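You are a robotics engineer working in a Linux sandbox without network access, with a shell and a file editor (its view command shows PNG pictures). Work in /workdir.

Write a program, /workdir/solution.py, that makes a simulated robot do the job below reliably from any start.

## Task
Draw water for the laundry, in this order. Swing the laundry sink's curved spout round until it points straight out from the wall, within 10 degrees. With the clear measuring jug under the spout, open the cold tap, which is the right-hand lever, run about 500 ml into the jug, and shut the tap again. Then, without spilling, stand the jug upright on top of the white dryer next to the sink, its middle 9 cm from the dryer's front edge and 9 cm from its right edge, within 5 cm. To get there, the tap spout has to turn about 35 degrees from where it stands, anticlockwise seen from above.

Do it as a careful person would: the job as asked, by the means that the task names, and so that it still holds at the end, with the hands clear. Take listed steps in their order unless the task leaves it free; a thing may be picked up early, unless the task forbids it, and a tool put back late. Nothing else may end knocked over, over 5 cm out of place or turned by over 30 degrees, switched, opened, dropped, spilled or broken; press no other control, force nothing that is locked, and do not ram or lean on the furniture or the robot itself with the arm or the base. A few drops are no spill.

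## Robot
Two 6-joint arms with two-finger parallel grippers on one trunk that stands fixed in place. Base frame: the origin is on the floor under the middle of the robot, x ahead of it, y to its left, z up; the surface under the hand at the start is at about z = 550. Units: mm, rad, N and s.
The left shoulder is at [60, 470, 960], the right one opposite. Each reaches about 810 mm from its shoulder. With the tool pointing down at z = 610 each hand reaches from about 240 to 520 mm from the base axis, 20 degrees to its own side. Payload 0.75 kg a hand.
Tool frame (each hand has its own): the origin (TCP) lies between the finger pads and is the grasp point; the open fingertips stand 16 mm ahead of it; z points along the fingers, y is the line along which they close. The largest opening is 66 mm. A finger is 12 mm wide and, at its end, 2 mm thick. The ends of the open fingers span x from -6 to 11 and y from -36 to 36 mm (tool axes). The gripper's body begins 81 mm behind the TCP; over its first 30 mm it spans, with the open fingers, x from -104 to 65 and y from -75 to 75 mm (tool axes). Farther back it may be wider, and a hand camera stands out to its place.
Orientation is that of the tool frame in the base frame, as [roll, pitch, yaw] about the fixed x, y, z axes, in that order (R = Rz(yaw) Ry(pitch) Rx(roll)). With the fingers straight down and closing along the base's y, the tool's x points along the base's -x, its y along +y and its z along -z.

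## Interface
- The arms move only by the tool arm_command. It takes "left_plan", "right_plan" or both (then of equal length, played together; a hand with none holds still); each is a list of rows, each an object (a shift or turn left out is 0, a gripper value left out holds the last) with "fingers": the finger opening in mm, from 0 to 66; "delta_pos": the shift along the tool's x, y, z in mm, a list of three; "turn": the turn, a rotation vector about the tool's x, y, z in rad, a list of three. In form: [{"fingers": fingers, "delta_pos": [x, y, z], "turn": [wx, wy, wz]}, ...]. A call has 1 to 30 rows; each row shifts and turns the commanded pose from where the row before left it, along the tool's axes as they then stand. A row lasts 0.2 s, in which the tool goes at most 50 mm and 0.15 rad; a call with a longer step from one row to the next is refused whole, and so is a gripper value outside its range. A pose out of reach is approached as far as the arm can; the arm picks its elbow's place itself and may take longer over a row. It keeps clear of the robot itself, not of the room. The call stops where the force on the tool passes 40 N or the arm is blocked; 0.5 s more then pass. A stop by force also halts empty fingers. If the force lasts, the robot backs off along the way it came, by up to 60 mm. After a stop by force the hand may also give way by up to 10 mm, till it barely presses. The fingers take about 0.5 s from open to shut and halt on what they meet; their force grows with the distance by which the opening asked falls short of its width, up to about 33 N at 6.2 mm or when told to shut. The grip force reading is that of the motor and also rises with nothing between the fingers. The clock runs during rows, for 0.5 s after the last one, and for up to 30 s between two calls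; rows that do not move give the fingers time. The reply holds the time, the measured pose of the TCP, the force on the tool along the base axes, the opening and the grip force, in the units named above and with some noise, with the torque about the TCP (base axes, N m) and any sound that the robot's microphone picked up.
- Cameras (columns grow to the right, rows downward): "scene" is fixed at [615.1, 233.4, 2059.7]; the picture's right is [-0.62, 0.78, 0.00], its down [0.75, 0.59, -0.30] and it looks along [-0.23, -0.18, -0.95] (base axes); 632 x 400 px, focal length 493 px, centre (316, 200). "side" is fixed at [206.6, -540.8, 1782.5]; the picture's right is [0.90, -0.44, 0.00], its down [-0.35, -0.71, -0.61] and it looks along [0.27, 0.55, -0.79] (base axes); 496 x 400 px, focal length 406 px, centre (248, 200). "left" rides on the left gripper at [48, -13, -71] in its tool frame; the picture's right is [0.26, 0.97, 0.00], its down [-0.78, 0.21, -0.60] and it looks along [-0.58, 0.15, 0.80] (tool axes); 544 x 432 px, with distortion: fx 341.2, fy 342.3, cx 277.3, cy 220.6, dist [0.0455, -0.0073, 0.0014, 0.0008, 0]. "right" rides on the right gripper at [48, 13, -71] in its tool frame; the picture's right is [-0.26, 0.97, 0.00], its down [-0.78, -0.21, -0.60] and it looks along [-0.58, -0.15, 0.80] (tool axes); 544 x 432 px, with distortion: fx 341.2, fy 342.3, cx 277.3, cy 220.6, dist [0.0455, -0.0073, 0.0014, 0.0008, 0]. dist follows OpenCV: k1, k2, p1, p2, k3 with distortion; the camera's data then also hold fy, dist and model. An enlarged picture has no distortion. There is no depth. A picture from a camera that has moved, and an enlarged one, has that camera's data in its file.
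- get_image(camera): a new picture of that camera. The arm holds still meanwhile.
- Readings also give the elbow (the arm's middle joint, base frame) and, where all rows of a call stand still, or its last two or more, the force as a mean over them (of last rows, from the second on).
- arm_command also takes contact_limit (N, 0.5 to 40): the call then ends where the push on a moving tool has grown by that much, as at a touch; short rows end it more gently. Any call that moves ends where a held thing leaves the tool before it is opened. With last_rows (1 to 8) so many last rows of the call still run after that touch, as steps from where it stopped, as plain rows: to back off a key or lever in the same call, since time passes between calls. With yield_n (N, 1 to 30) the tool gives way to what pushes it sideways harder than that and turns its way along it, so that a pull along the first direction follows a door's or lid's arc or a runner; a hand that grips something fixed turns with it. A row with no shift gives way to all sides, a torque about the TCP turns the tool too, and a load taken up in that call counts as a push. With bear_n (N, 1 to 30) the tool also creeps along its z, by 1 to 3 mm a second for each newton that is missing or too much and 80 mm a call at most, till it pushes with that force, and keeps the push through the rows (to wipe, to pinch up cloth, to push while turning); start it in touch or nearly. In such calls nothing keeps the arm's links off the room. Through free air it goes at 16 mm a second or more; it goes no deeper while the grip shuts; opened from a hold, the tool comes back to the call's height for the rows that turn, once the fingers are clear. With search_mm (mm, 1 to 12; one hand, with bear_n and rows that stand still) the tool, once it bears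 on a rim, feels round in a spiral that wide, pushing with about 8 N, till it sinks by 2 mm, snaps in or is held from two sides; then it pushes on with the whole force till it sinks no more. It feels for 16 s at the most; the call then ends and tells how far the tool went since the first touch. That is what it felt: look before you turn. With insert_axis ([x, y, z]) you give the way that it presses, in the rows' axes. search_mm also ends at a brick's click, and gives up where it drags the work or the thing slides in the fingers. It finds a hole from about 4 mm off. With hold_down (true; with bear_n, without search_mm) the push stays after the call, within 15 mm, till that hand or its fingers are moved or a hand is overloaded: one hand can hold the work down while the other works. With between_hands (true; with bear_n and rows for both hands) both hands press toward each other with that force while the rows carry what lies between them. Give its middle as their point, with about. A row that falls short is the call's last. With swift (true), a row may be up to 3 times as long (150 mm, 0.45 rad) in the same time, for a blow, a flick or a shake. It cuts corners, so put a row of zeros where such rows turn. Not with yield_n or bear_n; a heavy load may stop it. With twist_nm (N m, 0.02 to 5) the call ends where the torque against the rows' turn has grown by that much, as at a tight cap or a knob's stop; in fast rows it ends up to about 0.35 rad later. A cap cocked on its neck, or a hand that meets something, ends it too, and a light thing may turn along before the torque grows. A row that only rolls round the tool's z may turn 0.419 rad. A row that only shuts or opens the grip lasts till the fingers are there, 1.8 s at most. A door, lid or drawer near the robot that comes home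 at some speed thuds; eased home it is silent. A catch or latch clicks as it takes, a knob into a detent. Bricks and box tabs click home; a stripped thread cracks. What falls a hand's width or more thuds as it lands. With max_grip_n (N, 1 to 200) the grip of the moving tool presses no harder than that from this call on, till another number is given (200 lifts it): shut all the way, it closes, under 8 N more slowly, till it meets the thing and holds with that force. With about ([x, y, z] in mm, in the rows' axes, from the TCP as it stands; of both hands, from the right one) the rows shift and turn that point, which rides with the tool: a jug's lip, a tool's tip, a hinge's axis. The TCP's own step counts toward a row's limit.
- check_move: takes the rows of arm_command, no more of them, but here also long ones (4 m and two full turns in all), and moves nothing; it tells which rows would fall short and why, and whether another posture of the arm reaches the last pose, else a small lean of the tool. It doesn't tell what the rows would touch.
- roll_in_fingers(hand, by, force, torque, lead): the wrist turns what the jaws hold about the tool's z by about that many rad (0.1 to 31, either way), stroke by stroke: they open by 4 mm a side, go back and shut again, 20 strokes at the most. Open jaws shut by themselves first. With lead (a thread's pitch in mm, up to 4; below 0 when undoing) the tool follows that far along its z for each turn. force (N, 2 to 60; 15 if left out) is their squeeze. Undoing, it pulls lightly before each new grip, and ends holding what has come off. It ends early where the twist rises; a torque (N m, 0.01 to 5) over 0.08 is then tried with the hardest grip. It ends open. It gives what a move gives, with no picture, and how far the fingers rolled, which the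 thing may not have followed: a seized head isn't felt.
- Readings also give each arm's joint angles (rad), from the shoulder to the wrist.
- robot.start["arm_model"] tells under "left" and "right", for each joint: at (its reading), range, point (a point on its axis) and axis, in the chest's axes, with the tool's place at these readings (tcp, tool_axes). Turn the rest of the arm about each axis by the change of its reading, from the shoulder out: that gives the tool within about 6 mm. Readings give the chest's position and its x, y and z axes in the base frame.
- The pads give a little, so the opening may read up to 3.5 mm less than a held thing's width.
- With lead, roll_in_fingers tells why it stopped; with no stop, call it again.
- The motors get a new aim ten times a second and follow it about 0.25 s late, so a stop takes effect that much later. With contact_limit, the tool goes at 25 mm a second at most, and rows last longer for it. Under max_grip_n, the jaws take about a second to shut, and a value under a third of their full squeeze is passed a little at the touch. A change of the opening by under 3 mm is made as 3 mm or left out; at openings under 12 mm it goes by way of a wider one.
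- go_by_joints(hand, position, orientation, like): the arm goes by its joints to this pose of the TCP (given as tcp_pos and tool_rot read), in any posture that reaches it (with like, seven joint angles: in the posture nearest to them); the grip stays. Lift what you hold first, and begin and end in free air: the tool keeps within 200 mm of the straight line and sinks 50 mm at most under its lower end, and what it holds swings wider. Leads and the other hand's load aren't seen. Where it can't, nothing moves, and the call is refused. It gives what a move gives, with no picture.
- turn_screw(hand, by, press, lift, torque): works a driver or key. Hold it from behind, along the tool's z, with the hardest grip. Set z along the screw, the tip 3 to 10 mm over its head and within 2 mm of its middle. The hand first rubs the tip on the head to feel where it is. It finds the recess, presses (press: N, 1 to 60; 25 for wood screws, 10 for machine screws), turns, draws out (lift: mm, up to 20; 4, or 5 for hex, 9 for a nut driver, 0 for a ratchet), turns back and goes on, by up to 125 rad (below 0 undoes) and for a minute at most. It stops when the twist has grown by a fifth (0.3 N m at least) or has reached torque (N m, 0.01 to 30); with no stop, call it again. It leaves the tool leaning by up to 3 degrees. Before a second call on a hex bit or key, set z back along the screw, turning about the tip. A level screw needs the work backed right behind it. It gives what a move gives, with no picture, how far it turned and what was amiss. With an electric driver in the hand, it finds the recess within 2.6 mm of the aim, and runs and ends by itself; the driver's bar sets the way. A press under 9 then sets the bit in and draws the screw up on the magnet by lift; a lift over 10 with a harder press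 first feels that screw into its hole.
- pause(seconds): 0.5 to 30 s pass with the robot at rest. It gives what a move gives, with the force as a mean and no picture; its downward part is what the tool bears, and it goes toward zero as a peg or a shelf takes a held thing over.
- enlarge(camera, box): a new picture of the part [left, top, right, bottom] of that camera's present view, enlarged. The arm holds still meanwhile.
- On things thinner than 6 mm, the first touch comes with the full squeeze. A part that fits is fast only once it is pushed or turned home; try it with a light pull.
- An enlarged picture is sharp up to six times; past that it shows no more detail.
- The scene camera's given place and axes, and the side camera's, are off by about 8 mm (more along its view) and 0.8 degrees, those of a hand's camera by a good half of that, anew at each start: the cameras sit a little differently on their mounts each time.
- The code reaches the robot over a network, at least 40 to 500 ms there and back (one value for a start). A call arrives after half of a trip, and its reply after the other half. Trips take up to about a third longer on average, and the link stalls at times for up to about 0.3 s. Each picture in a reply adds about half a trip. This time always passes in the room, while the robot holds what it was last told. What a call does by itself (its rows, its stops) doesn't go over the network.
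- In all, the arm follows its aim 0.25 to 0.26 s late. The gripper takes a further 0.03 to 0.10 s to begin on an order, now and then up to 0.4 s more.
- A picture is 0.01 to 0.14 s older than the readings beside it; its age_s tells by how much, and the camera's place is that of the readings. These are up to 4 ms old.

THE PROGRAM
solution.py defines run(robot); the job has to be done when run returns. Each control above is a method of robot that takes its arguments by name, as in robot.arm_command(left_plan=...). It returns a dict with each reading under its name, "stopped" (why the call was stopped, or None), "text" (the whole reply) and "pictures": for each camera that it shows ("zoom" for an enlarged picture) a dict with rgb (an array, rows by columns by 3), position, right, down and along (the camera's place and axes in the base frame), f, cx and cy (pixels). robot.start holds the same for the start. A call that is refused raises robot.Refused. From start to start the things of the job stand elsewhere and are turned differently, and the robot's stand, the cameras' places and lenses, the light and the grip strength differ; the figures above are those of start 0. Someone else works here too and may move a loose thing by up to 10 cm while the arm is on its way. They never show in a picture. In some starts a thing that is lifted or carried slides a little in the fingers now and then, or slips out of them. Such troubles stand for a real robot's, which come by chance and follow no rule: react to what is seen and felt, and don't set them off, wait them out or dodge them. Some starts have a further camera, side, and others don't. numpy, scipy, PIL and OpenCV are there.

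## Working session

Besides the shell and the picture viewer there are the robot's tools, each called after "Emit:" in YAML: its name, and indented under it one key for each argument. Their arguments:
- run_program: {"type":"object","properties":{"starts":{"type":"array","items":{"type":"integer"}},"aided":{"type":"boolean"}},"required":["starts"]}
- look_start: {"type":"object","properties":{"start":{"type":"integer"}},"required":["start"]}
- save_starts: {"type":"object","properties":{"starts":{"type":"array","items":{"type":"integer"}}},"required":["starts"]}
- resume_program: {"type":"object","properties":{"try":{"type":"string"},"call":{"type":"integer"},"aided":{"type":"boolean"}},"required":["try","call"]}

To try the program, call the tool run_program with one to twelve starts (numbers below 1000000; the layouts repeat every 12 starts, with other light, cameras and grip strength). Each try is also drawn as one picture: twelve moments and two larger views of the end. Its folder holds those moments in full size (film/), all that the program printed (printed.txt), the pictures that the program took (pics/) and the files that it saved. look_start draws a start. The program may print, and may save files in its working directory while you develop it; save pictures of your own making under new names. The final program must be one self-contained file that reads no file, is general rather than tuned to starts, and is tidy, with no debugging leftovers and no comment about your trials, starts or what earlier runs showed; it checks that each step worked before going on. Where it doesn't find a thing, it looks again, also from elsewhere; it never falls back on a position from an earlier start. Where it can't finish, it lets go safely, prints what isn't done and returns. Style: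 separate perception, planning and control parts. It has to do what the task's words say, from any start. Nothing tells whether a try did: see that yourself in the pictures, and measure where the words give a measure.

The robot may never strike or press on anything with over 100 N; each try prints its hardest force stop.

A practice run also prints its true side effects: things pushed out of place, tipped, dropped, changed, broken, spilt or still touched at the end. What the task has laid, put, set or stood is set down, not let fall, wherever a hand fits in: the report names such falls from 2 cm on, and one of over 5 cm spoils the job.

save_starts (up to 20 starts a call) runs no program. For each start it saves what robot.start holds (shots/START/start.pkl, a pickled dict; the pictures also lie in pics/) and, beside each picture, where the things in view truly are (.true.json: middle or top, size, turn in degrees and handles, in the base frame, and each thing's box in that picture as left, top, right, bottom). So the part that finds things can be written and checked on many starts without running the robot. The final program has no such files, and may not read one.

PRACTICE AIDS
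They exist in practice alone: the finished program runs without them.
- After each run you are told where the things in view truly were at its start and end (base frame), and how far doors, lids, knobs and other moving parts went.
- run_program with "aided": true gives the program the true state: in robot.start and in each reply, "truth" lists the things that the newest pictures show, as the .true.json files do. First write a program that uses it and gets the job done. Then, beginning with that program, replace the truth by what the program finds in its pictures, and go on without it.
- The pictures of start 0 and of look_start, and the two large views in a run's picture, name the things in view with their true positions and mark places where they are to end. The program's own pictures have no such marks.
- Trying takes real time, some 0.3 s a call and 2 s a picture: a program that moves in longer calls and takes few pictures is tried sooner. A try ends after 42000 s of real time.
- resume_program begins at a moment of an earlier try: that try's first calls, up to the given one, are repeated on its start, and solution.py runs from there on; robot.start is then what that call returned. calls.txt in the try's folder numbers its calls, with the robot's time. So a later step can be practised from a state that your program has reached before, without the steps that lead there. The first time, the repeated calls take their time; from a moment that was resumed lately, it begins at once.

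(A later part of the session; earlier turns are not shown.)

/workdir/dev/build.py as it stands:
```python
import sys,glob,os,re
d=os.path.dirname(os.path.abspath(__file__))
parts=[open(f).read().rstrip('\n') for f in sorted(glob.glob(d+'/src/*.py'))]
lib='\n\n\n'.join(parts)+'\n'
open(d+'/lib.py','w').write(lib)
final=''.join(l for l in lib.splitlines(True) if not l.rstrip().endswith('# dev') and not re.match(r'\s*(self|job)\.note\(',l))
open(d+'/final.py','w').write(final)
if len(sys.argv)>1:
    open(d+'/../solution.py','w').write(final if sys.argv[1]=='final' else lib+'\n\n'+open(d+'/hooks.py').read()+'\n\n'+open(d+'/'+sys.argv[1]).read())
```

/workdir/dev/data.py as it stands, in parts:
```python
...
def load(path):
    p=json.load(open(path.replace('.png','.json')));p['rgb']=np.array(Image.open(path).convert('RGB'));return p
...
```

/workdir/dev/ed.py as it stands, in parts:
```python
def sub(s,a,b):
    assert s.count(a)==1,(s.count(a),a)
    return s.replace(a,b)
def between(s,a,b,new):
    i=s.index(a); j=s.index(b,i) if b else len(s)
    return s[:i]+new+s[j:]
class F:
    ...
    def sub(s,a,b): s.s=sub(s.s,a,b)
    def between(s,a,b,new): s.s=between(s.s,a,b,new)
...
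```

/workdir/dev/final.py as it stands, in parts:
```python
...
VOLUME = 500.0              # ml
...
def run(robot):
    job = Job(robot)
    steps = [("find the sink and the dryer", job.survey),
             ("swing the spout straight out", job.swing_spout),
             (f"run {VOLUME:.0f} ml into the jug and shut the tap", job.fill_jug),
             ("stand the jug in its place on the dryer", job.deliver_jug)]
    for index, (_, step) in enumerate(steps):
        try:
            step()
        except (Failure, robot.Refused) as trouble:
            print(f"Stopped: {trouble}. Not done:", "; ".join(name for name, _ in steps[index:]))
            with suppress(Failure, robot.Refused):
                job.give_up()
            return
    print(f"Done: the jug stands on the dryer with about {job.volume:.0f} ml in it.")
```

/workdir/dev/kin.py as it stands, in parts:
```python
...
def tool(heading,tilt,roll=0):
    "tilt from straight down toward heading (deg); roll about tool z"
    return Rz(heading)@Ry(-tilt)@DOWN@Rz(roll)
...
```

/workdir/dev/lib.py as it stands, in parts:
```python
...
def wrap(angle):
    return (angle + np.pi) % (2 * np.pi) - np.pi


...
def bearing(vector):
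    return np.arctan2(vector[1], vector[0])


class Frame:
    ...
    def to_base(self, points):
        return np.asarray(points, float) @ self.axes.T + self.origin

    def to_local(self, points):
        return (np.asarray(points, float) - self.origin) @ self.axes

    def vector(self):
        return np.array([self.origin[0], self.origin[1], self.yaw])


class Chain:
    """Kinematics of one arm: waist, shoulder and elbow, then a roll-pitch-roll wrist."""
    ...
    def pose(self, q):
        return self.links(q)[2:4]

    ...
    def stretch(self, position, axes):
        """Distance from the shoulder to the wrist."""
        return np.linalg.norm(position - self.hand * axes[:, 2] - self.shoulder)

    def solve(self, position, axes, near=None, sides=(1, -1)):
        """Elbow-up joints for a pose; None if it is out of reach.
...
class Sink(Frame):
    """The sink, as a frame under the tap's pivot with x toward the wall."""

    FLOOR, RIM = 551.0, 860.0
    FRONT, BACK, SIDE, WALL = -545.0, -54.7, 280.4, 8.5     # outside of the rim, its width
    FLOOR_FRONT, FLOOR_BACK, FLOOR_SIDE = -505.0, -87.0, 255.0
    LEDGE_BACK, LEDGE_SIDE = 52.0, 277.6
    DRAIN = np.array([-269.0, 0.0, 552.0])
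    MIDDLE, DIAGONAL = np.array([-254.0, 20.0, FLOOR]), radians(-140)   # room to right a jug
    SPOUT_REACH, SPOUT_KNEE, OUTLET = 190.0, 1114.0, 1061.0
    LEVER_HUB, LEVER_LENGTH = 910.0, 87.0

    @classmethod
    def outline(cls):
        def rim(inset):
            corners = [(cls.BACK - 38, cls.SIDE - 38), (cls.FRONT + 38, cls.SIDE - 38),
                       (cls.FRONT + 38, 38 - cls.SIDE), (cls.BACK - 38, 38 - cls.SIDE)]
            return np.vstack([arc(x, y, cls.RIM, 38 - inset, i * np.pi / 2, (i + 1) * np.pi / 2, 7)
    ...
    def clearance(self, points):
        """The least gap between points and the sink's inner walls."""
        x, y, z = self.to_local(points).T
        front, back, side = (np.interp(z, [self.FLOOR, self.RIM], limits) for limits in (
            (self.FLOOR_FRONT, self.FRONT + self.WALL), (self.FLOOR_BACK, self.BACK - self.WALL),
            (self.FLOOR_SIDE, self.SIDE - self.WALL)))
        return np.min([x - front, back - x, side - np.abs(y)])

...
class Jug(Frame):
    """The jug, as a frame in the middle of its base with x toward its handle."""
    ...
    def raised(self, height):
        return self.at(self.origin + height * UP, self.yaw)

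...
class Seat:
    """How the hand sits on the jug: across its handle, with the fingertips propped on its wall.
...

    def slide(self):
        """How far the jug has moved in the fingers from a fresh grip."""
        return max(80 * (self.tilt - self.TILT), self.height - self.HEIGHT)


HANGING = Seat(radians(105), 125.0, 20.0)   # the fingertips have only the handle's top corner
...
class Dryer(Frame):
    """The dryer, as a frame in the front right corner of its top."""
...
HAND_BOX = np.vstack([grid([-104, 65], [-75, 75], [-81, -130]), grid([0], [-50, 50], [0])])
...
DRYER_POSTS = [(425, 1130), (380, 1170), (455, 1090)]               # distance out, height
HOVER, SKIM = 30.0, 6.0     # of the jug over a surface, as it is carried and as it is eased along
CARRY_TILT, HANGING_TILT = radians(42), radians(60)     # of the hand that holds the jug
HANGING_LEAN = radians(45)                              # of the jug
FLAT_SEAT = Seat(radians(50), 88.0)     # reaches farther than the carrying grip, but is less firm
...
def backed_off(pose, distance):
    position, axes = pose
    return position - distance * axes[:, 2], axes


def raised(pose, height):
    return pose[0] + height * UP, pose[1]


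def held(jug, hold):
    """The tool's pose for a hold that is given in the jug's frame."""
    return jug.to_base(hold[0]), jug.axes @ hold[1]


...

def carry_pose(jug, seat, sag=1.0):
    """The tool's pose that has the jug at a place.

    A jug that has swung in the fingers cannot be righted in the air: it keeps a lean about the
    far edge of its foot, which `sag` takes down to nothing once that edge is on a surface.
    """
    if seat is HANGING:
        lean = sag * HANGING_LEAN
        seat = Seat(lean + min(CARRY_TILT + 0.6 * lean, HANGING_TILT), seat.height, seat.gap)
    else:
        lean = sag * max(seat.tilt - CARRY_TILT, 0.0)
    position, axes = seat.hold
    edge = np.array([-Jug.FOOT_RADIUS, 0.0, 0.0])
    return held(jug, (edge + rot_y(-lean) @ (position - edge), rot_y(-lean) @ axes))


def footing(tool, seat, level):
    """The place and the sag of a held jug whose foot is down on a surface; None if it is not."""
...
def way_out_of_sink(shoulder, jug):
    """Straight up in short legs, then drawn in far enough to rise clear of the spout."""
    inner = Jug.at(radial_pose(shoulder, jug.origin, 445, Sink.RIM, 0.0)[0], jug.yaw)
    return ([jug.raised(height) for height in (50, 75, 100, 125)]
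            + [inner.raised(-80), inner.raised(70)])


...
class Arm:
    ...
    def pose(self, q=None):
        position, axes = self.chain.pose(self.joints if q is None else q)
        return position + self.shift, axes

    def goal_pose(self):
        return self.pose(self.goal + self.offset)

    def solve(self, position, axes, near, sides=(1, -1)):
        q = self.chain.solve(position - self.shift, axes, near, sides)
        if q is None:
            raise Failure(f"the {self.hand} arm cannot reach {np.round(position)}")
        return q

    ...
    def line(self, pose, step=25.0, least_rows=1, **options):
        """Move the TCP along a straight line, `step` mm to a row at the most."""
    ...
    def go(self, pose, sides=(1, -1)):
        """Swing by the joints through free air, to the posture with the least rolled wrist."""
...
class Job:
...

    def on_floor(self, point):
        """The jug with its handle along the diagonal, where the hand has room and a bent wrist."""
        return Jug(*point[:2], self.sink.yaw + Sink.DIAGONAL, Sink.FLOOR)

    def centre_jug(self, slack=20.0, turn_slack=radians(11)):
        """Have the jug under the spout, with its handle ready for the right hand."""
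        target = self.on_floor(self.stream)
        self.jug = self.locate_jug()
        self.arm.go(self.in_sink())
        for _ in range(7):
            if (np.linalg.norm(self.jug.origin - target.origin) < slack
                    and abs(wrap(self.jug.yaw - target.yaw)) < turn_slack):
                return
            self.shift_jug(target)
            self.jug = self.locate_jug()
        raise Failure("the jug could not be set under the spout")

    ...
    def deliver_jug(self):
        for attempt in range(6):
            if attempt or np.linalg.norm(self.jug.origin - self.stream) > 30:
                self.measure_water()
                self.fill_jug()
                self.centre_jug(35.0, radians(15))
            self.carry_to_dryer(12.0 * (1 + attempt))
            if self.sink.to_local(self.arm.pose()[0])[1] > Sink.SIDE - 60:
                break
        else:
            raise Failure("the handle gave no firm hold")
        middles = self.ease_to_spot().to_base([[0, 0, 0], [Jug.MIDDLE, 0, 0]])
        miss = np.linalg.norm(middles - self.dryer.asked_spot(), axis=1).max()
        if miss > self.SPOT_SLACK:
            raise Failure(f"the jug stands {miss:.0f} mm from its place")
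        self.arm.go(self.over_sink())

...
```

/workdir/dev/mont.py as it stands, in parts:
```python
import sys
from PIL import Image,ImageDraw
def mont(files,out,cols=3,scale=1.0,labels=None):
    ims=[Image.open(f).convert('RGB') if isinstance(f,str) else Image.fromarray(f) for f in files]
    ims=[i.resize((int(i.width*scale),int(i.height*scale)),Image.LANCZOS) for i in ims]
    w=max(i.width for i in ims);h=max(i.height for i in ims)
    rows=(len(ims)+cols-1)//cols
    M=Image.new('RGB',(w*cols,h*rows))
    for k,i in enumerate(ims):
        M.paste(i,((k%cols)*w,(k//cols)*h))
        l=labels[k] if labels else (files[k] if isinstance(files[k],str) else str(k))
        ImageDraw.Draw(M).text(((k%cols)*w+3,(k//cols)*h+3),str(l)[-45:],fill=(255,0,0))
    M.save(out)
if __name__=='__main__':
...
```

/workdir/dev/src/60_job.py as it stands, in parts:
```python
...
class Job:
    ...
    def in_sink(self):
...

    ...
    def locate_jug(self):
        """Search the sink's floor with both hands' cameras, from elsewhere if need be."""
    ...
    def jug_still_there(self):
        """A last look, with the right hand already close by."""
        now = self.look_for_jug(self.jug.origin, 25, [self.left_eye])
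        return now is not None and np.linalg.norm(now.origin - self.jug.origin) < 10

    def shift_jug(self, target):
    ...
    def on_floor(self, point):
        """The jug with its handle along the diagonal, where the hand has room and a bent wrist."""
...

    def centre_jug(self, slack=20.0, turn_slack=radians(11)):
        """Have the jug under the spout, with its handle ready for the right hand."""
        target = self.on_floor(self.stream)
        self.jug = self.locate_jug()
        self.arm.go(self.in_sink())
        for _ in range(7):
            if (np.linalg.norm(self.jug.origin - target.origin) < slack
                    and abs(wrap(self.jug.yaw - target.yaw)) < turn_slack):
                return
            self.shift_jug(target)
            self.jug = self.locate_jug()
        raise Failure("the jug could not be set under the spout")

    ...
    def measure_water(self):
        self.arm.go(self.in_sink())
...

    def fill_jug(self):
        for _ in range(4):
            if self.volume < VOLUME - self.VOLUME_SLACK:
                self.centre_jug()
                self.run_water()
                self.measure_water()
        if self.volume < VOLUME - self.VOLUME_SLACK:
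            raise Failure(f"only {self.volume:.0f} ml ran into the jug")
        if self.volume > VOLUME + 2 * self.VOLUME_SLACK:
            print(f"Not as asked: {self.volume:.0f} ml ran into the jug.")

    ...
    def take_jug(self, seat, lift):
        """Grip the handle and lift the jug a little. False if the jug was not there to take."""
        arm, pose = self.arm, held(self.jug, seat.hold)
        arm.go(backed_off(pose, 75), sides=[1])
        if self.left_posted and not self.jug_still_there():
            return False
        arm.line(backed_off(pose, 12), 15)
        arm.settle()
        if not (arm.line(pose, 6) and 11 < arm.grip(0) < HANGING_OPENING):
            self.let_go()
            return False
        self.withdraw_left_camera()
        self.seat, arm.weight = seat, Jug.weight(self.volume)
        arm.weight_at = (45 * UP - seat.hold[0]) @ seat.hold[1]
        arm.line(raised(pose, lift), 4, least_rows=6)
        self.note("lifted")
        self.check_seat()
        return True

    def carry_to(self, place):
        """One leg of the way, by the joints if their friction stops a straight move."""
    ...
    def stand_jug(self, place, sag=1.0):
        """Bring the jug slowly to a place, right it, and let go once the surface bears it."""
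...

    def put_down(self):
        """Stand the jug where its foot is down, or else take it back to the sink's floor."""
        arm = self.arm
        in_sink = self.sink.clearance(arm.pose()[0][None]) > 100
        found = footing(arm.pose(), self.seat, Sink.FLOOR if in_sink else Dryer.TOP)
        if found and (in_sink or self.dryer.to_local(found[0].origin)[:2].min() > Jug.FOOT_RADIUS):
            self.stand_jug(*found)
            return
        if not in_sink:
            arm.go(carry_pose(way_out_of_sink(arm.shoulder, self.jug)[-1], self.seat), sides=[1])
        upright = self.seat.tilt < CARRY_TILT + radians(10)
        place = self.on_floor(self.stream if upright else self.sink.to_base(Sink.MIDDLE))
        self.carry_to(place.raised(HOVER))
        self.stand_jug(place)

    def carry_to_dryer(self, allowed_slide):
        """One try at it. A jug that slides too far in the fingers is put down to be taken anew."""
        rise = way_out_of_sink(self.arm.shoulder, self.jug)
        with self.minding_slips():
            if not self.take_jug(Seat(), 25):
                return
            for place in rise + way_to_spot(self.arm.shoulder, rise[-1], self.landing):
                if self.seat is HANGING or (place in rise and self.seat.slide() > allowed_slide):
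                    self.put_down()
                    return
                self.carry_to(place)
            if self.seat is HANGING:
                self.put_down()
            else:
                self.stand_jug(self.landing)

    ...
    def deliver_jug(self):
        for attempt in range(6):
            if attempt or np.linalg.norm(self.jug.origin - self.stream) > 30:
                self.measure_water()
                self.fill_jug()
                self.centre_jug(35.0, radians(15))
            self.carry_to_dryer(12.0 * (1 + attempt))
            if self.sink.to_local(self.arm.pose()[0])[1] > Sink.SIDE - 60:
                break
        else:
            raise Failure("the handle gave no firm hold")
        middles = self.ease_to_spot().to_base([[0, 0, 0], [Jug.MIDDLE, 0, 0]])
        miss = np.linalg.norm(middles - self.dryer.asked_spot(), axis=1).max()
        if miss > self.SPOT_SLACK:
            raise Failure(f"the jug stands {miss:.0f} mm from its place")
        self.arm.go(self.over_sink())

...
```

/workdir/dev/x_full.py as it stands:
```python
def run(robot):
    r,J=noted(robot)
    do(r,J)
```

```bash
cd /workdir/dev; cp -r src src_v5; cat ed.py; cat > e.py <<'E'
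from ed import *
with F('45') as f:
    f.sub('''HOVER, SKIM = 30.0, 6.0     # of the jug over a surface, as it is carried and as it is eased along
''','''HOVER, SKIM = 30.0, 6.0     # of the jug over a surface, as it is carried and as it is eased along
LEG = 25.0                  # between two checks, while a jug that swung out would meet the floor
''')
    f.sub('''    return ([jug.raised(height) for height in (50, 75, 100, 125)]
            + [inner.raised(-80), inner.raised(70)])
''','''    return [jug.raised(legs * LEG) for legs in range(2, 6)] + [inner.raised(-80), inner.raised(70)]


def next_height_down(tool, place, seat):
    """How high over a place on the sink's floor the jug's next leg toward it ends."""
    return np.clip(tool[0][2] - carry_pose(place, seat)[0][2] - LEG, HOVER, 5 * LEG)
''')
with F('60') as f:
    f.sub('''        return now is not None and np.linalg.norm(now.origin - self.jug.origin) < 10
''','''        return now is not None and now.is_near(self.jug, 10, radians(6))
''')
    f.sub('''            if (np.linalg.norm(self.jug.origin - target.origin) < slack
                    and abs(wrap(self.jug.yaw - target.yaw)) < turn_slack):
''','''            if self.jug.is_near(target, slack, turn_slack):
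''')
    f.sub('''        arm.go(backed_off(pose, 75), sides=[1])
''','''        arm.go(backed_off(pose, 130), sides=[1])
        arm.line(backed_off(pose, 75), 20)
''')
    f.between('''    def put_down(self):''','''    def carry_to_dryer(''','''    def put_down(self):
        """Stand the jug where its foot is down, or else take it back to the sink's floor."""
        arm = self.arm
        if self.sink.clearance(arm.pose()[0][None]) < 100:
            found = footing(arm.pose(), self.seat, Dryer.TOP)
            if found and self.dryer.to_local(found[0].origin)[:2].min() > Jug.FOOT_RADIUS:
                self.stand_jug(*found)
                return
            arm.go(carry_pose(way_out_of_sink(arm.shoulder, self.jug)[-1], self.seat), sides=[1])
        for _ in range(8):
            found = footing(arm.pose(), self.seat, Sink.FLOOR)
            if found:
                self.stand_jug(*found)
                return
            upright = self.seat.is_upright()
            place = self.on_floor(self.stream if upright else self.sink.to_base(Sink.MIDDLE))
            height = next_height_down(arm.goal_pose(), place, self.seat)
            self.carry_to(place.raised(height))
            if height == HOVER and upright == self.seat.is_upright():
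                break
        self.stand_jug(place)

''')
with F('10') as f:
    f.sub('''    def vector(self):''','''    def is_near(self, other, distance, turn):
        return (np.linalg.norm(self.origin - other.origin) < distance
                and abs(wrap(self.yaw - other.yaw)) < turn)

    def vector(self):''')
with F('30') as f:
    f.sub('''    def slide(self):''','''    def is_upright(self):
        """Whether the hand can still carry the jug without much of a lean."""
        return self.tilt < radians(52)

    def slide(self):''')
E
python3 e.py; sed -n '/def put_down/,/def locate_jug_on/p' src/60_job.py; python3 build.py x_full.py; cat > t37.py <<'E'
from data import *
st=pickle.load(open('/workdir/shots/8/start.pkl','rb')); ch=Chain(st,'right')
for y0 in(-220,-270,-320):
  sink=Sink(797,y0)
  for yaw in(-155,-140,-125):
    for dx in(-25,0,25):
      j=Jug(797-190+dx,y0,radians(yaw),551); o=[]
      for b in(130,100,75,0):
        p,R=backed_off(held(j,Seat().hold),b); q=ch.solve(p,R,None,[1])
        o.append(f"{sink.clearance(HAND_BOX@R.T+p):.0f} {None if q is None else np.degrees(q[3:5]).round(0)}")
      print(y0,yaw,dx,o)
E
python3 t37.py
```

```text
def sub(s,a,b):
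    assert s.count(a)==1,(s.count(a),a)
    return s.replace(a,b)
def between(s,a,b,new):
    i=s.index(a); j=s.index(b,i) if b else len(s)
    return s[:i]+new+s[j:]
class F:
    def __init__(s,n):
        import glob; s.p=glob.glob('/workdir/dev/src/'+n+'*')[0]
    def __enter__(s): s.s=open(s.p).read(); return s
    def sub(s,a,b): s.s=sub(s.s,a,b)
    def between(s,a,b,new): s.s=between(s.s,a,b,new)
    def __exit__(s,t,*a):
        if t is None: open(s.p,'w').write(s.s)
    def put_down(self):
        """Stand the jug where its foot is down, or else take it back to the sink's floor."""
        arm = self.arm
        if self.sink.clearance(arm.pose()[0][None]) < 100:
            found = footing(arm.pose(), self.seat, Dryer.TOP)
            if found and self.dryer.to_local(found[0].origin)[:2].min() > Jug.FOOT_RADIUS:
                self.stand_jug(*found)
                return
            arm.go(carry_pose(way_out_of_sink(arm.shoulder, self.jug)[-1], self.seat), sides=[1])
        for _ in range(8):
            found = footing(arm.pose(), self.seat, Sink.FLOOR)
            if found:
                self.stand_jug(*found)
                return
            upright = self.seat.is_upright()
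            place = self.on_floor(self.stream if upright else self.sink.to_base(Sink.MIDDLE))
            height = next_height_down(arm.goal_pose(), place, self.seat)
            self.carry_to(place.raised(height))
            if height == HOVER and upright == self.seat.is_upright():
                break
        self.stand_jug(place)

    def carry_to_dryer(self, allowed_slide):
        """One try at it. A jug that slides too far in the fingers is put down to be taken anew."""
        rise = way_out_of_sink(self.arm.shoulder, self.jug)
        with self.minding_slips():
            if not self.take_jug(Seat(), 25):
                return
            for place in rise + way_to_spot(self.arm.shoulder, rise[-1], self.landing):
                if self.seat is HANGING or (place in rise and self.seat.slide() > allowed_slide):
                    self.put_down()
                    return
                self.carry_to(place)
            if self.seat is HANGING:
                self.put_down()
            else:
                self.stand_jug(self.landing)

    def locate_jug_on_dryer(self):
-220 -155 -25 ['47 None', '60 None', '71 None', '102 None']
-220 -155 0 ['72 None', '85 None', '96 None', '106 None']
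-220 -155 25 ['90 [164.   5.]', '96 [166.   5.]', '101 [166.   5.]', '81 [155.   3.]']
-220 -140 -25 ['43 [117.  15.]', '53 [122.  15.]', '61 [124.  15.]', '84 [124.  14.]']
-220 -140 0 ['43 [102.  14.]', '53 [107.  14.]', '61 [109.  14.]', '84 [105.  12.]']
-220 -140 25 ['43 [88. 15.]', '53 [91. 14.]', '61 [91. 14.]', '61 [83. 12.]']
-220 -125 -25 ['12 [77. 25.]', '24 [81. 24.]', '35 [84. 23.]', '65 [85. 21.]']
-220 -125 0 ['12 [70. 26.]', '24 [73. 25.]', '35 [74. 24.]', '65 [74. 23.]']
-220 -125 25 ['12 [63. 28.]', '24 [65. 27.]', '35 [65. 26.]', '44 [63. 25.]']
-270 -155 -25 ['47 [164.  14.]', '60 [165.  15.]', '71 [166.  16.]', '102 [167.  14.]']
-270 -155 0 ['72 [155.  11.]', '85 [158.  12.]', '96 [159.  12.]', '106 [158.  10.]']
-270 -155 25 ['90 [141.   9.]', '96 [145.   9.]', '101 [146.   9.]', '81 [140.   7.]']
-270 -140 -25 ['43 [109.  19.]', '53 [114.  19.]', '61 [118.  19.]', '84 [120.  17.]']
-270 -140 0 ['43 [98. 18.]', '53 [103.  18.]', '61 [105.  17.]', '84 [105.  16.]']
-270 -140 25 ['43 [86. 18.]', '53 [90. 17.]', '61 [92. 17.]', '61 [88. 16.]']
-270 -125 -25 ['12 [74. 29.]', '24 [78. 27.]', '35 [80. 26.]', '65 [84. 24.]']
-270 -125 0 ['12 [67. 30.]', '24 [70. 28.]', '35 [72. 27.]', '65 [74. 25.]']
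-270 -125 25 ['12 [62. 31.]', '24 [64. 30.]', '35 [65. 29.]', '44 [65. 27.]']
-320 -155 -25 ['47 [148.  17.]', '60 [151.  18.]', '71 [153.  18.]', '102 [155.  17.]']
-320 -155 0 ['72 [139.  14.]', '85 [143.  15.]', '96 [145.  15.]', '106 [146.  14.]']
-320 -155 25 ['90 [127.  12.]', '96 [131.  12.]', '101 [133.  12.]', '81 [130.  11.]']
-320 -140 -25 ['43 [100.  22.]', '53 [106.  22.]', '61 [109.  21.]', '84 [114.  20.]']
-320 -140 0 ['43 [91. 22.]', '53 [96. 21.]', '61 [99. 21.]', '84 [101.  19.]']
-320 -140 25 ['43 [82. 22.]', '53 [86. 21.]', '61 [88. 20.]', '61 [88. 19.]']
-320 -125 -25 ['12 [68. 32.]', '24 [72. 31.]', '35 [75. 30.]', '65 [81. 27.]']
-320 -125 0 ['12 [63. 34.]', '24 [67. 32.]', '35 [69. 31.]', '65 [72. 28.]']
-320 -125 25 ['12 [59. 35.]', '24 [61. 34.]', '35 [63. 32.]', '44 [64. 30.]']
```

```bash
cd /workdir/dev; cat > e.py <<'E'
from ed import *
with F('30') as f:
    f.sub('''    MIDDLE, DIAGONAL = np.array([-254.0, 20.0, FLOOR]), radians(-140)   # room to right a jug
''','''    MIDDLE = np.array([-254.0, 20.0, FLOOR])                # there is room here to right a jug
''')
with F('45') as f:
    f.sub('''def carry_pose(jug, seat''','''def on_floor(shoulder, point):
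    """The jug in the sink, its handle so far aside that the wrist stays bent as it takes it."""
    return Jug(*point[:2], bearing(shoulder - point) + radians(20), Sink.FLOOR)


def carry_pose(jug, seat''')
with F('60') as f:
    f.between('''    def on_floor(self''','''    def centre_jug''','')
    f.sub('target = self.on_floor(self.stream)','target = on_floor(self.arm.shoulder, self.stream)')
    f.sub('''            place = self.on_floor(self.stream if upright else self.sink.to_base(Sink.MIDDLE))
''','''            point = self.stream if upright else self.sink.to_base(Sink.MIDDLE)
            place = on_floor(arm.shoulder, point)
''')
    f.sub('arm.go(backed_off(pose, 130), sides=[1])','arm.go(raised(backed_off(pose, 75), 45), sides=[1])')
    f.sub('self.centre_jug(35.0, radians(15))','self.centre_jug(35.0, radians(13))')
E
python3 e.py; python3 build.py x_full.py; cat > t37.py <<'E'
from data import *
st=pickle.load(open('/workdir/shots/8/start.pkl','rb')); ch=Chain(st,'right')
for y0 in(-220,-270,-320):
  sink=Sink(797,y0)
  for dyaw in(-14,0,14):
    for dx in(-30,30):
      j=on_floor(ch.shoulder,np.array([797-190,y0,551.])); j=Jug(j.origin[0]+dx,y0,j.yaw+radians(dyaw),551); o=[]
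      P=held(j,Seat().hold)
      for p,R in[raised(backed_off(P,75),45),backed_off(P,75),P]+[carry_pose(pl,Seat()) for pl in way_out_of_sink(ch.shoulder,j)[::2]]:
        q=ch.solve(p,R,None,[1])
        o.append(f"{sink.clearance(HAND_BOX@R.T+p):.0f} {None if q is None else np.degrees(q[3:5]).round(0)}")
      print(y0,round(np.degrees(j.yaw)),dx,o)
  j=on_floor(ch.shoulder,sink.to_base(Sink.MIDDLE)); o=[]
  for h,sag in((125,1),(30,1),(0,.5),(0,0)):
      p,R=carry_pose(j.raised(h),HANGING,sag); q=ch.solve(p,R,None,[1]); o.append(f"{sink.clearance(HAND_BOX@R.T+p):.0f} {None if q is None else np.degrees(q[3:5]).round(0)}")
  print('hang',round(np.degrees(j.yaw)),o)
E
python3 t37.py
```

```text
-220 -149 -30 ['74 [149.   8.]', '70 [161.  13.]', '99 [161.  12.]', '104 [152.   8.]', '108 [117.   4.]', '-0 [41.  7.]']
-220 -149 30 ['87 [77.  6.]', '85 [119.   7.]', '68 [98.  6.]', '72 [65.  6.]', '76 [38.  9.]', '7 [50.  8.]']
-220 -135 -30 ['54 [95. 16.]', '51 [112.  17.]', '77 [113.  16.]', '80 [99. 15.]', '83 [80. 15.]', '13 [61. 19.]']
-220 -135 30 ['54 [66. 19.]', '51 [79. 17.]', '51 [73. 16.]', '55 [63. 18.]', '58 [52. 20.]', '13 [60. 21.]']
-220 -121 -30 ['33 [69. 27.]', '31 [79. 26.]', '63 [81. 24.]', '66 [73. 24.]', '68 [64. 26.]', '16 [56. 31.]']
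-220 -121 30 ['33 [54. 32.]', '31 [60. 30.]', '35 None', '39 [54. 30.]', '43 [49. 33.]', '-1 [55. 33.]']
hang -131 ['123 [118.  26.]', '123 [134.  33.]', '98 [137.  38.]', '67 [130.  28.]']
-270 -154 -30 ['71 [156.  11.]', '66 [164.  17.]', '97 [165.  15.]', '103 [159.  11.]', '108 [141.   6.]', '12 [42.  7.]']
-270 -154 30 ['100 [103.   6.]', '98 [137.   9.]', '74 [128.   7.]', '78 [97.  5.]', '82 [53.  7.]', '18 [50.  8.]']
-270 -140 -30 ['63 [103.  17.]', '61 [120.  19.]', '84 [122.  18.]', '87 [110.  16.]', '90 [91. 15.]', '22 [61. 19.]']
-270 -140 30 ['63 [74. 18.]', '61 [89. 17.]', '56 [85. 16.]', '60 [73. 16.]', '64 [60. 18.]', '27 [60. 21.]']
-270 -126 -30 ['38 [74. 27.]', '36 [84. 26.]', '66 [88. 24.]', '69 [80. 24.]', '72 [69. 25.]', '36 [56. 31.]']
-270 -126 30 ['38 [58. 31.]', '36 [65. 29.]', '40 [64. 27.]', '44 [59. 28.]', '48 [53. 31.]', '21 [55. 33.]']
hang -136 ['127 [122.  28.]', '124 [138.  35.]', '92 [139.  41.]', '58 [134.  31.]']
-320 -159 -30 ['69 [159.  13.]', '64 None', '97 None', '102 [162.  14.]', '107 [150.   8.]', '24 [43.  7.]']
-320 -159 30 ['115 [121.   7.]', '113 [146.  11.]', '81 [142.   9.]', '85 [121.   6.]', '88 [72.  6.]', '27 [49.  8.]']
-320 -145 -30 ['74 [109.  18.]', '72 [124.  20.]', '93 [128.  19.]', '95 [117.  17.]', '98 [99. 15.]', '30 [61. 19.]']
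-320 -145 30 ['74 [80. 17.]', '72 [96. 17.]', '62 [95. 16.]', '66 [82. 16.]', '70 [66. 17.]', '33 [61. 21.]']
-320 -131 -30 ['45 [77. 27.]', '43 [88. 26.]', '71 [94. 24.]', '74 [85. 24.]', '77 [74. 25.]', '47 [56. 31.]']
-320 -131 30 ['45 [62. 30.]', '43 [69. 28.]', '45 [70. 26.]', '49 [64. 27.]', '53 [57. 29.]', '42 [56. 33.]']
hang -141 ['131 [126.  29.]', '125 [140.  38.]', '86 [141.  43.]', '50 [137.  33.]']
```

```bash
cd /workdir/dev; cat > t38.py <<'E'
from data import *
st=pickle.load(open('/workdir/shots/8/start.pkl','rb')); ch=Chain(st,'right')
print(np.degrees(ch.limits).T, ch.hand, ch.forearm, ch.upper)
ch.limits=ch.limits+[-1,1]
for y0 in(-220,-270,-320):
  sink=Sink(797,y0)
  for dyaw in(-12,0,12):
    for dx in(-20,20):
      j=on_floor(ch.shoulder,np.array([797-190,y0,551.])); j=Jug(j.origin[0]+dx,y0,j.yaw+radians(dyaw),551); o=[]
      P=held(j,Seat().hold)
      for p,R in[backed_off(P,75),P]:
        q=ch.solve(p,R,None,[1])
        o.append(f"{ch.stretch(p,R):.0f} {None if q is None else np.degrees(q).round(0)}")
      print(y0,round(np.degrees(j.yaw)),dx,o)
E
python3 t38.py; grep -h "lifted" ../runs/041*/notes.txt | sed 's/.*w=//'
```

```text
[[-175. -104.    2. -175. -105. -175.]
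 [ 175.   70.  178.  175.  126.  175.]] 199.80693181168664 300.02996517014765 [ 59.5  -0.  300. ]
-220 -147 -20 ['385 [  21.   45.  112.  149.   12. -159.]', '445 [  22.   59.   97.  148.   11. -157.]']
-220 -147 20 ['422 [  19.   48.  103.  120.    9. -132.]', '480 [  20.   62.   87.  107.    7. -118.]']
-220 -135 -20 ['401 [  15.   46.  108.  107.   17. -133.]', '456 [  18.   60.   94.  107.   15. -130.]']
-220 -135 20 ['438 [  13.   50.   99.   84.   17. -111.]', '491 [  16.   63.   83.   79.   16. -103.]']
-220 -123 -20 ['428 [  10.   49.  101.   79.   25. -119.]', '475 [  14.   62.   88.   80.   23. -117.]']
-220 -123 20 ['466 [   9.   53.   91.   65.   27. -105.]', '512 [  13.   66.   76.   64.   26. -100.]']
-270 -152 -20 ['367 [  16.   44.  117.  154.   15. -165.]', '427 [  18.   57.  102.  155.   14. -164.]']
-270 -152 20 ['404 [  15.   47.  108.  135.   11. -146.]', '462 [  16.   60.   92.  129.    9. -140.]']
-270 -140 -20 ['382 [  10.   45.  113.  115.   18. -142.]', '438 [  13.   58.   99.  117.   17. -141.]']
-270 -140 20 ['420 [   9.   48.  103.   94.   17. -121.]', '474 [  11.   62.   88.   92.   16. -116.]']
-270 -128 -20 ['410 [   4.   47.  106.   85.   25. -126.]', '457 [   9.   60.   93.   88.   23. -126.]']
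-270 -128 20 ['448 [   4.   51.   96.   71.   26. -111.]', '494 [   8.   64.   82.   71.   24. -108.]']
-320 -157 -20 ['352 [  11.   43.  120.  157.   18. -168.]', '413 [  12.   56.  105.  158.   16. -168.]']
-320 -157 20 ['390 [  10.   45.  111.  143.   12. -154.]', '449 [  11.   59.   96.  141.   11. -151.]']
-320 -145 -20 ['368 [   4.   44.  116.  120.   20. -148.]', '424 [   7.   57.  102.  124.   18. -149.]']
-320 -145 20 ['406 [   4.   47.  107.  102.   17. -129.]', '460 [   7.   60.   92.  101.   16. -126.]']
-320 -133 -20 ['396 [  -1.   46.  110.   89.   25. -132.]', '443 [   3.   59.   97.   94.   23. -133.]']
-320 -133 20 ['434 [  -1.   49.  100.   75.   26. -117.]', '481 [   3.   62.   86.   77.   24. -115.]']
13.2 q=[10, 56, 98, 101, 18, -126]
13.2 q=[10, 56, 96, 96, 17, -120]
13.0 q=[18, 57, 93, 104, 12, -118]
14.6 q=[69, 35, 73, 2, 24, -1]
13.8 q=[14, 54, 100, 123, 12, -138]
13.1 q=[11, 57, 95, 94, 17, -119]
13.0 q=[19, 58, 92, 95, 13, -117]
14.5 q=[71, 34, 74, -1, 23, -3]
13.0 q=[14, 56, 98, 113, 13, -131]
12.9 q=[14, 55, 99, 121, 13, -136]
12.9 q=[9, 57, 92, 87, 20, -114]
13.0 q=[14, 56, 97, 96, 16, -123]
13.3 q=[10, 56, 96, 91, 18, -120]
12.9 q=[1, 57, 93, 81, 25, -117]
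13.9 q=[5, 58, 93, 75, 24, -117]
13.0 q=[12, 57, 94, 87, 18, -117]
12.8 q=[13, 57, 94, 94, 15, -118]
```

```bash
cd /workdir/dev; cat > e.py <<'E'
from ed import *
with F('45') as f:
    f.sub('''def next_height_down(''','''def can_take(arm, jug):
    """Whether the arm reaches the handle of a jug in the sink, and the way out with it."""
    grip = held(jug, Seat().hold)
    poses = [grip, backed_off(grip, 75)]
    poses += [carry_pose(place, Seat()) for place in way_out_of_sink(arm.shoulder, jug)]
    return all(arm.chain.solve(position - arm.shift, axes, sides=[1]) is not None
               for position, axes in poses)


def next_height_down(''')
with F('60') as f:
    f.sub('''            if self.jug.is_near(target, slack, turn_slack):
''','''            if self.jug.is_near(target, slack, turn_slack) and can_take(self.arm, self.jug):
''')
    f.sub('''            if attempt or np.linalg.norm(self.jug.origin - self.stream) > 30:
                self.measure_water()
                self.fill_jug()
                self.centre_jug(35.0, radians(13))
''','''            if attempt:
                self.measure_water()
                self.fill_jug()
            self.centre_jug(35.0, radians(14))
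''')
    f.sub('''        self.jug = self.locate_jug()
        self.arm.go(self.in_sink())
        for _ in range(7):''','''        for _ in range(7):''')
    f.sub('''    def fill_jug(self):
        for _ in range(4):
''','''    def fill_jug(self):
        if self.jug is None:
            self.jug = self.locate_jug()
            self.arm.go(self.in_sink())
        for _ in range(4):
''')
E
python3 e.py; sed -n '/def centre_jug/,/# The water/p;/def measure_water/,/# The full jug/p;/def deliver_jug/,/# When a step/p' src/60_job.py; python3 build.py x_full.py
```

```text
    def centre_jug(self, slack=20.0, turn_slack=radians(11)):
        """Have the jug under the spout, with its handle ready for the right hand."""
        target = on_floor(self.arm.shoulder, self.stream)
        for _ in range(7):
            if self.jug.is_near(target, slack, turn_slack) and can_take(self.arm, self.jug):
                return
            self.shift_jug(target)
            self.jug = self.locate_jug()
        raise Failure("the jug could not be set under the spout")

    # The water
    def measure_water(self):
        self.arm.go(self.in_sink())
        self.jug = self.locate_jug()
        self.volume = np.median([self.gauge() for _ in range(3)])

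    def fill_jug(self):
        if self.jug is None:
            self.jug = self.locate_jug()
            self.arm.go(self.in_sink())
        for _ in range(4):
            if self.volume < VOLUME - self.VOLUME_SLACK:
                self.centre_jug()
                self.run_water()
                self.measure_water()
        if self.volume < VOLUME - self.VOLUME_SLACK:
            raise Failure(f"only {self.volume:.0f} ml ran into the jug")
        if self.volume > VOLUME + 2 * self.VOLUME_SLACK:
            print(f"Not as asked: {self.volume:.0f} ml ran into the jug.")

    # The full jug
    def deliver_jug(self):
        for attempt in range(6):
            if attempt:
                self.measure_water()
                self.fill_jug()
            self.centre_jug(35.0, radians(14))
            self.carry_to_dryer(12.0 * (1 + attempt))
            if self.sink.to_local(self.arm.pose()[0])[1] > Sink.SIDE - 60:
                break
        else:
            raise Failure("the handle gave no firm hold")
        middles = self.ease_to_spot().to_base([[0, 0, 0], [Jug.MIDDLE, 0, 0]])
        miss = np.linalg.norm(middles - self.dryer.asked_spot(), axis=1).max()
        if miss > self.SPOT_SLACK:
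            raise Failure(f"the jug stands {miss:.0f} mm from its place")
        self.arm.go(self.over_sink())

    # When a step fails
```

```bash
cd /workdir/dev; cat > e.py <<'E'
from ed import *
with F('60') as f:
    f.sub('''        if self.jug is None:
            self.jug = self.locate_jug()
            self.arm.go(self.in_sink())
''','')
    f.sub('''    # The water
''','''    def ready_jug(self):
        self.jug = self.locate_jug()
        self.arm.go(self.in_sink())
        self.centre_jug()

    # The water
''')
    f.sub('''             (f"run {VOLUME:.0f} ml into''','''             ("set the jug under the spout", job.ready_jug),
             (f"run {VOLUME:.0f} ml into''')
E
python3 e.py; python3 build.py x_full.py; cat x_full.py; python3 -m pyflakes final.py 2>&1 | head; awk 'length>100' final.py | head
```

```text
def run(robot):
    r,J=noted(robot)
    do(r,J)
python3.13: No module named pyflakes
```

Emit:
run_program:
  starts: [130,106,111,13]
  aided: true

```text
start 130: the program ran to its end; ended at 171 s after 166 calls; force stops 0; side effects: none; picture: runs/042_start130/film.png
truly, at the start (base frame, mm): tap spout middle [733.0, -275.0, 1130.0], turned to -35.0 degrees (shut 0.0, open 60.0); measuring jug middle [593.0, -353.0, 622.0], turned -90.0 degrees; tumble dryer top top [535.0, 360.0, 850.0], turned -90.0 degrees; hand towel middle [552.0, 499.0, 861.0], its own corners [[401.0, 600.0, 853.0], [399.0, 593.0, 859.0], [396.0, 585.0, 864.0], [415.0, 599.0, 870.0]], 26% lying open; tumble dryer water tank middle [318.0, 548.0, 768.0], slid to 0.0 (shut 0.0, open 200.0); tumble dryer program dial middle [236.0, 365.0, 776.0], turned to 0.0 degrees (shut 0.0, open 315.0)
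truly, at the end (base frame, mm): tap spout middle [719.0, -320.0, 1130.0], turned to 0.0 degrees (shut 0.0, open 60.0); measuring jug middle [334.0, 142.0, 922.0], turned -114.0 degrees; tumble dryer top top [535.0, 360.0, 850.0], turned -90.0 degrees; tumble dryer program dial middle [236.0, 365.0, 776.0], turned to 0.0 degrees (shut 0.0, open 315.0); hand towel middle [552.0, 499.0, 861.0], its own corners [[401.0, 600.0, 853.0], [399.0, 593.0, 859.0], [396.0, 585.0, 864.0], [415.0, 599.0, 870.0]], 26% lying open; tumble dryer water tank middle [318.0, 548.0, 768.0], slid to 0.0 (shut 0.0, open 200.0)
truly, parts that move: tap spout turns from 0 (shut) to 60 (open) degrees: -35 at the start, -35.9 to 0 on the way, 0 at the end; tumble dryer water tank slides from 0 (shut) to 200 (open) mm: 0 at the start, 0 to 0 on the way, 0 at the end; tumble dryer program dial turns from 0 (shut) to 315 (open) degrees: 0 at the start, 0 to 0 on the way, 0 at the end; tumble dryer start button slides from 0 (shut) to 2 (open) mm: -0 at the start, -0 to -0 on the way, -0 at the end; hot tap turns from 0 (shut) to 85 (open) degrees: 0 at the start, 0 to 0 on the way, 0 at the end; cold tap turns from 0 (shut) to 85 (open) degrees: 0 at the start, 0 to 32.4 on the way, 0.1 at the end
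Done: the jug stands on the dryer with about 510 ml in it.

start 106: the program ran to its end; ended at 186 s after 151 calls; force stops 1, the hardest at 40 N; side effects: none; picture: runs/042_start106/film.png
truly, at the start (base frame, mm): tap spout middle [733.0, -275.0, 1130.0], turned to -35.0 degrees (shut 0.0, open 60.0); measuring jug middle [593.0, -353.0, 622.0], turned -90.0 degrees; tumble dryer top top [535.0, 360.0, 850.0], turned -90.0 degrees; hand towel middle [552.0, 498.0, 861.0], its own corners [[401.0, 600.0, 853.0], [399.0, 593.0, 859.0], [396.0, 585.0, 864.0], [415.0, 599.0, 870.0]], 26% lying open; tumble dryer water tank middle [318.0, 548.0, 768.0], slid to 0.0 (shut 0.0, open 200.0); tumble dryer program dial middle [236.0, 365.0, 776.0], turned to 0.0 degrees (shut 0.0, open 315.0)
truly, at the end (base frame, mm): tap spout middle [719.0, -321.0, 1130.0], turned to 0.5 degrees (shut 0.0, open 60.0); measuring jug middle [335.0, 142.0, 922.0], turned -114.0 degrees; tumble dryer top top [535.0, 360.0, 850.0], turned -90.0 degrees; hand towel middle [552.0, 498.0, 861.0], its own corners [[401.0, 600.0, 853.0], [399.0, 593.0, 859.0], [396.0, 585.0, 864.0], [415.0, 599.0, 870.0]], 26% lying open; tumble dryer program dial middle [236.0, 365.0, 776.0], turned to 0.0 degrees (shut 0.0, open 315.0); tumble dryer water tank middle [318.0, 548.0, 768.0], slid to 0.0 (shut 0.0, open 200.0)
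truly, parts that move: tap spout turns from 0 (shut) to 60 (open) degrees: -35 at the start, -35.8 to 0.5 on the way, 0.5 at the end; tumble dryer water tank slides from 0 (shut) to 200 (open) mm: 0 at the start, 0 to 0 on the way, 0 at the end; tumble dryer program dial turns from 0 (shut) to 315 (open) degrees: 0 at the start, 0 to 0 on the way, 0 at the end; tumble dryer start button slides from 0 (shut) to 2 (open) mm: -0 at the start, -0 to -0 on the way, -0 at the end; hot tap turns from 0 (shut) to 85 (open) degrees: 0 at the start, 0 to 0 on the way, 0 at the end; cold tap turns from 0 (shut) to 85 (open) degrees: 0 at the start, 0 to 27.7 on the way, -0 at the end
STOP 97 lever stopped in row 6 (right hand): the force on the tool passed its limit at 40 N (the readings are from after the stop); the commanded pose is now the measured one
Done: the jug stands on the dryer with about 510 ml in it.

start 111: the program ran to its end; ended at 200 s after 179 calls; force stops 4, the hardest at 40 N; side effects: measuring jug tipped; spilled 273 ml or g; spilled 20 ml, which were soaked up; measuring jug is still touched; something was spilt; picture: runs/042_start111/film.png
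truly, at the start (base frame, mm): tap spout middle [733.0, -175.0, 1130.0], turned to -35.0 degrees (shut 0.0, open 60.0); measuring jug middle [573.0, -189.0, 622.0], turned 89.0 degrees; tumble dryer top top [535.0, 460.0, 850.0], turned -90.0 degrees; tumble dryer program dial middle [236.0, 465.0, 776.0], turned to 0.0 degrees (shut 0.0, open 315.0); lint roller middle [614.0, 320.0, 1446.0], turned -96.0 degrees; hand towel middle [552.0, 599.0, 861.0], its own corners [[401.0, 700.0, 853.0], [399.0, 693.0, 859.0], [396.0, 685.0, 864.0], [415.0, 699.0, 870.0]], 26% lying open
truly, at the end (base frame, mm): tap spout middle [719.0, -220.0, 1130.0], turned to 0.1 degrees (shut 0.0, open 60.0); measuring jug middle [199.0, 117.0, 872.0], turned -144.0 degrees; tumble dryer top top [535.0, 460.0, 850.0], turned -90.0 degrees; tumble dryer program dial middle [236.0, 465.0, 776.0], turned to 0.0 degrees (shut 0.0, open 315.0); hand towel middle [552.0, 599.0, 861.0], its own corners [[401.0, 700.0, 853.0], [399.0, 693.0, 859.0], [396.0, 685.0, 864.0], [415.0, 699.0, 870.0]], 26% lying open
truly, parts that move: tap spout turns from 0 (shut) to 60 (open) degrees: -35 at the start, -35.7 to 0.1 on the way, 0.1 at the end; tumble dryer program dial turns from 0 (shut) to 315 (open) degrees: 0 at the start, 0 to 0 on the way, 0 at the end; hot tap turns from 0 (shut) to 85 (open) degrees: 0 at the start, 0 to 0 on the way, 0 at the end; cold tap turns from 0 (shut) to 85 (open) degrees: 0 at the start, 0 to 29.2 on the way, -0 at the end
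STOP 72 lead stopped in row 8 (right hand): the force on the tool passed its limit at 40 N (the readings are from after the stop); the commanded pose is now the measured one
STOP 121 lever stopped in row 7 (right hand): the force on the tool passed its limit at 40 N (the readings are from after the stop); the commanded pose is now the measured one
STOP 149 seat stopped in row 2 (right hand): the force on the tool passed its limit at 40 N (the readings are from after the stop); the commanded pose is now the measured one
STOP 152 seat stopped (right hand): the force on the tool passed its limit at 40 N (the readings are from after the stop); the commanded pose is now the measured one
Stopped: the right arm cannot reach [ 205.  420. 1041.]. Not done: stand the jug in its place on the dryer

start 13: the program ran to its end; ended at 231 s after 192 calls; force stops 2, the hardest at 40 N; side effects: none; picture: runs/042_start13/film.png
truly, at the start (base frame, mm): tap spout middle [733.0, -175.0, 1130.0], turned to -35.0 degrees (shut 0.0, open 60.0); measuring jug middle [596.0, -230.0, 622.0], turned 1.0 degrees; tumble dryer top top [535.0, 460.0, 850.0], turned -90.0 degrees; tumble dryer program dial middle [236.0, 465.0, 776.0], turned to 0.0 degrees (shut 0.0, open 315.0); lint roller middle [614.0, 320.0, 1446.0], turned -96.0 degrees; hand towel middle [552.0, 598.0, 861.0], its own corners [[401.0, 700.0, 853.0], [399.0, 693.0, 859.0], [397.0, 685.0, 864.0], [415.0, 699.0, 870.0]], 26% lying open
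truly, at the end (base frame, mm): tap spout middle [719.0, -222.0, 1130.0], turned to 1.6 degrees (shut 0.0, open 60.0); measuring jug middle [329.0, 233.0, 922.0], turned -112.0 degrees; tumble dryer top top [535.0, 460.0, 850.0], turned -90.0 degrees; tumble dryer program dial middle [236.0, 465.0, 776.0], turned to 0.0 degrees (shut 0.0, open 315.0); hand towel middle [552.0, 598.0, 861.0], its own corners [[401.0, 700.0, 853.0], [399.0, 693.0, 859.0], [397.0, 685.0, 864.0], [415.0, 699.0, 870.0]], 26% lying open; lint roller middle [614.0, 320.0, 1446.0], turned -96.0 degrees
truly, parts that move: tap spout turns from 0 (shut) to 60 (open) degrees: -35 at the start, -35 to 1.6 on the way, 1.6 at the end; tumble dryer program dial turns from 0 (shut) to 315 (open) degrees: 0 at the start, 0 to 0 on the way, 0 at the end; hot tap turns from 0 (shut) to 85 (open) degrees: 0 at the start, 0 to 0 on the way, 0 at the end; cold tap turns from 0 (shut) to 85 (open) degrees: 0 at the start, 0 to 28.2 on the way, -0 at the end; tumble dryer start button slides from 0 (shut) to 2 (open) mm: -0 at the start, -0 to -0 on the way, -0 at the end; tumble dryer power button slides from 0 (shut) to 2 (open) mm: -0 at the start, -0 to -0 on the way, -0 at the end
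STOP 72 lead stopped in row 8 (right hand): the force on the tool passed its limit at 40 N (the readings are from after the stop); the commanded pose is now the measured one
STOP 121 lever stopped in row 7 (right hand): the force on the tool passed its limit at 40 N (the readings are from after the stop); the commanded pose is now the measured one
Done: the jug stands on the dryer with about 505 ml in it.
```

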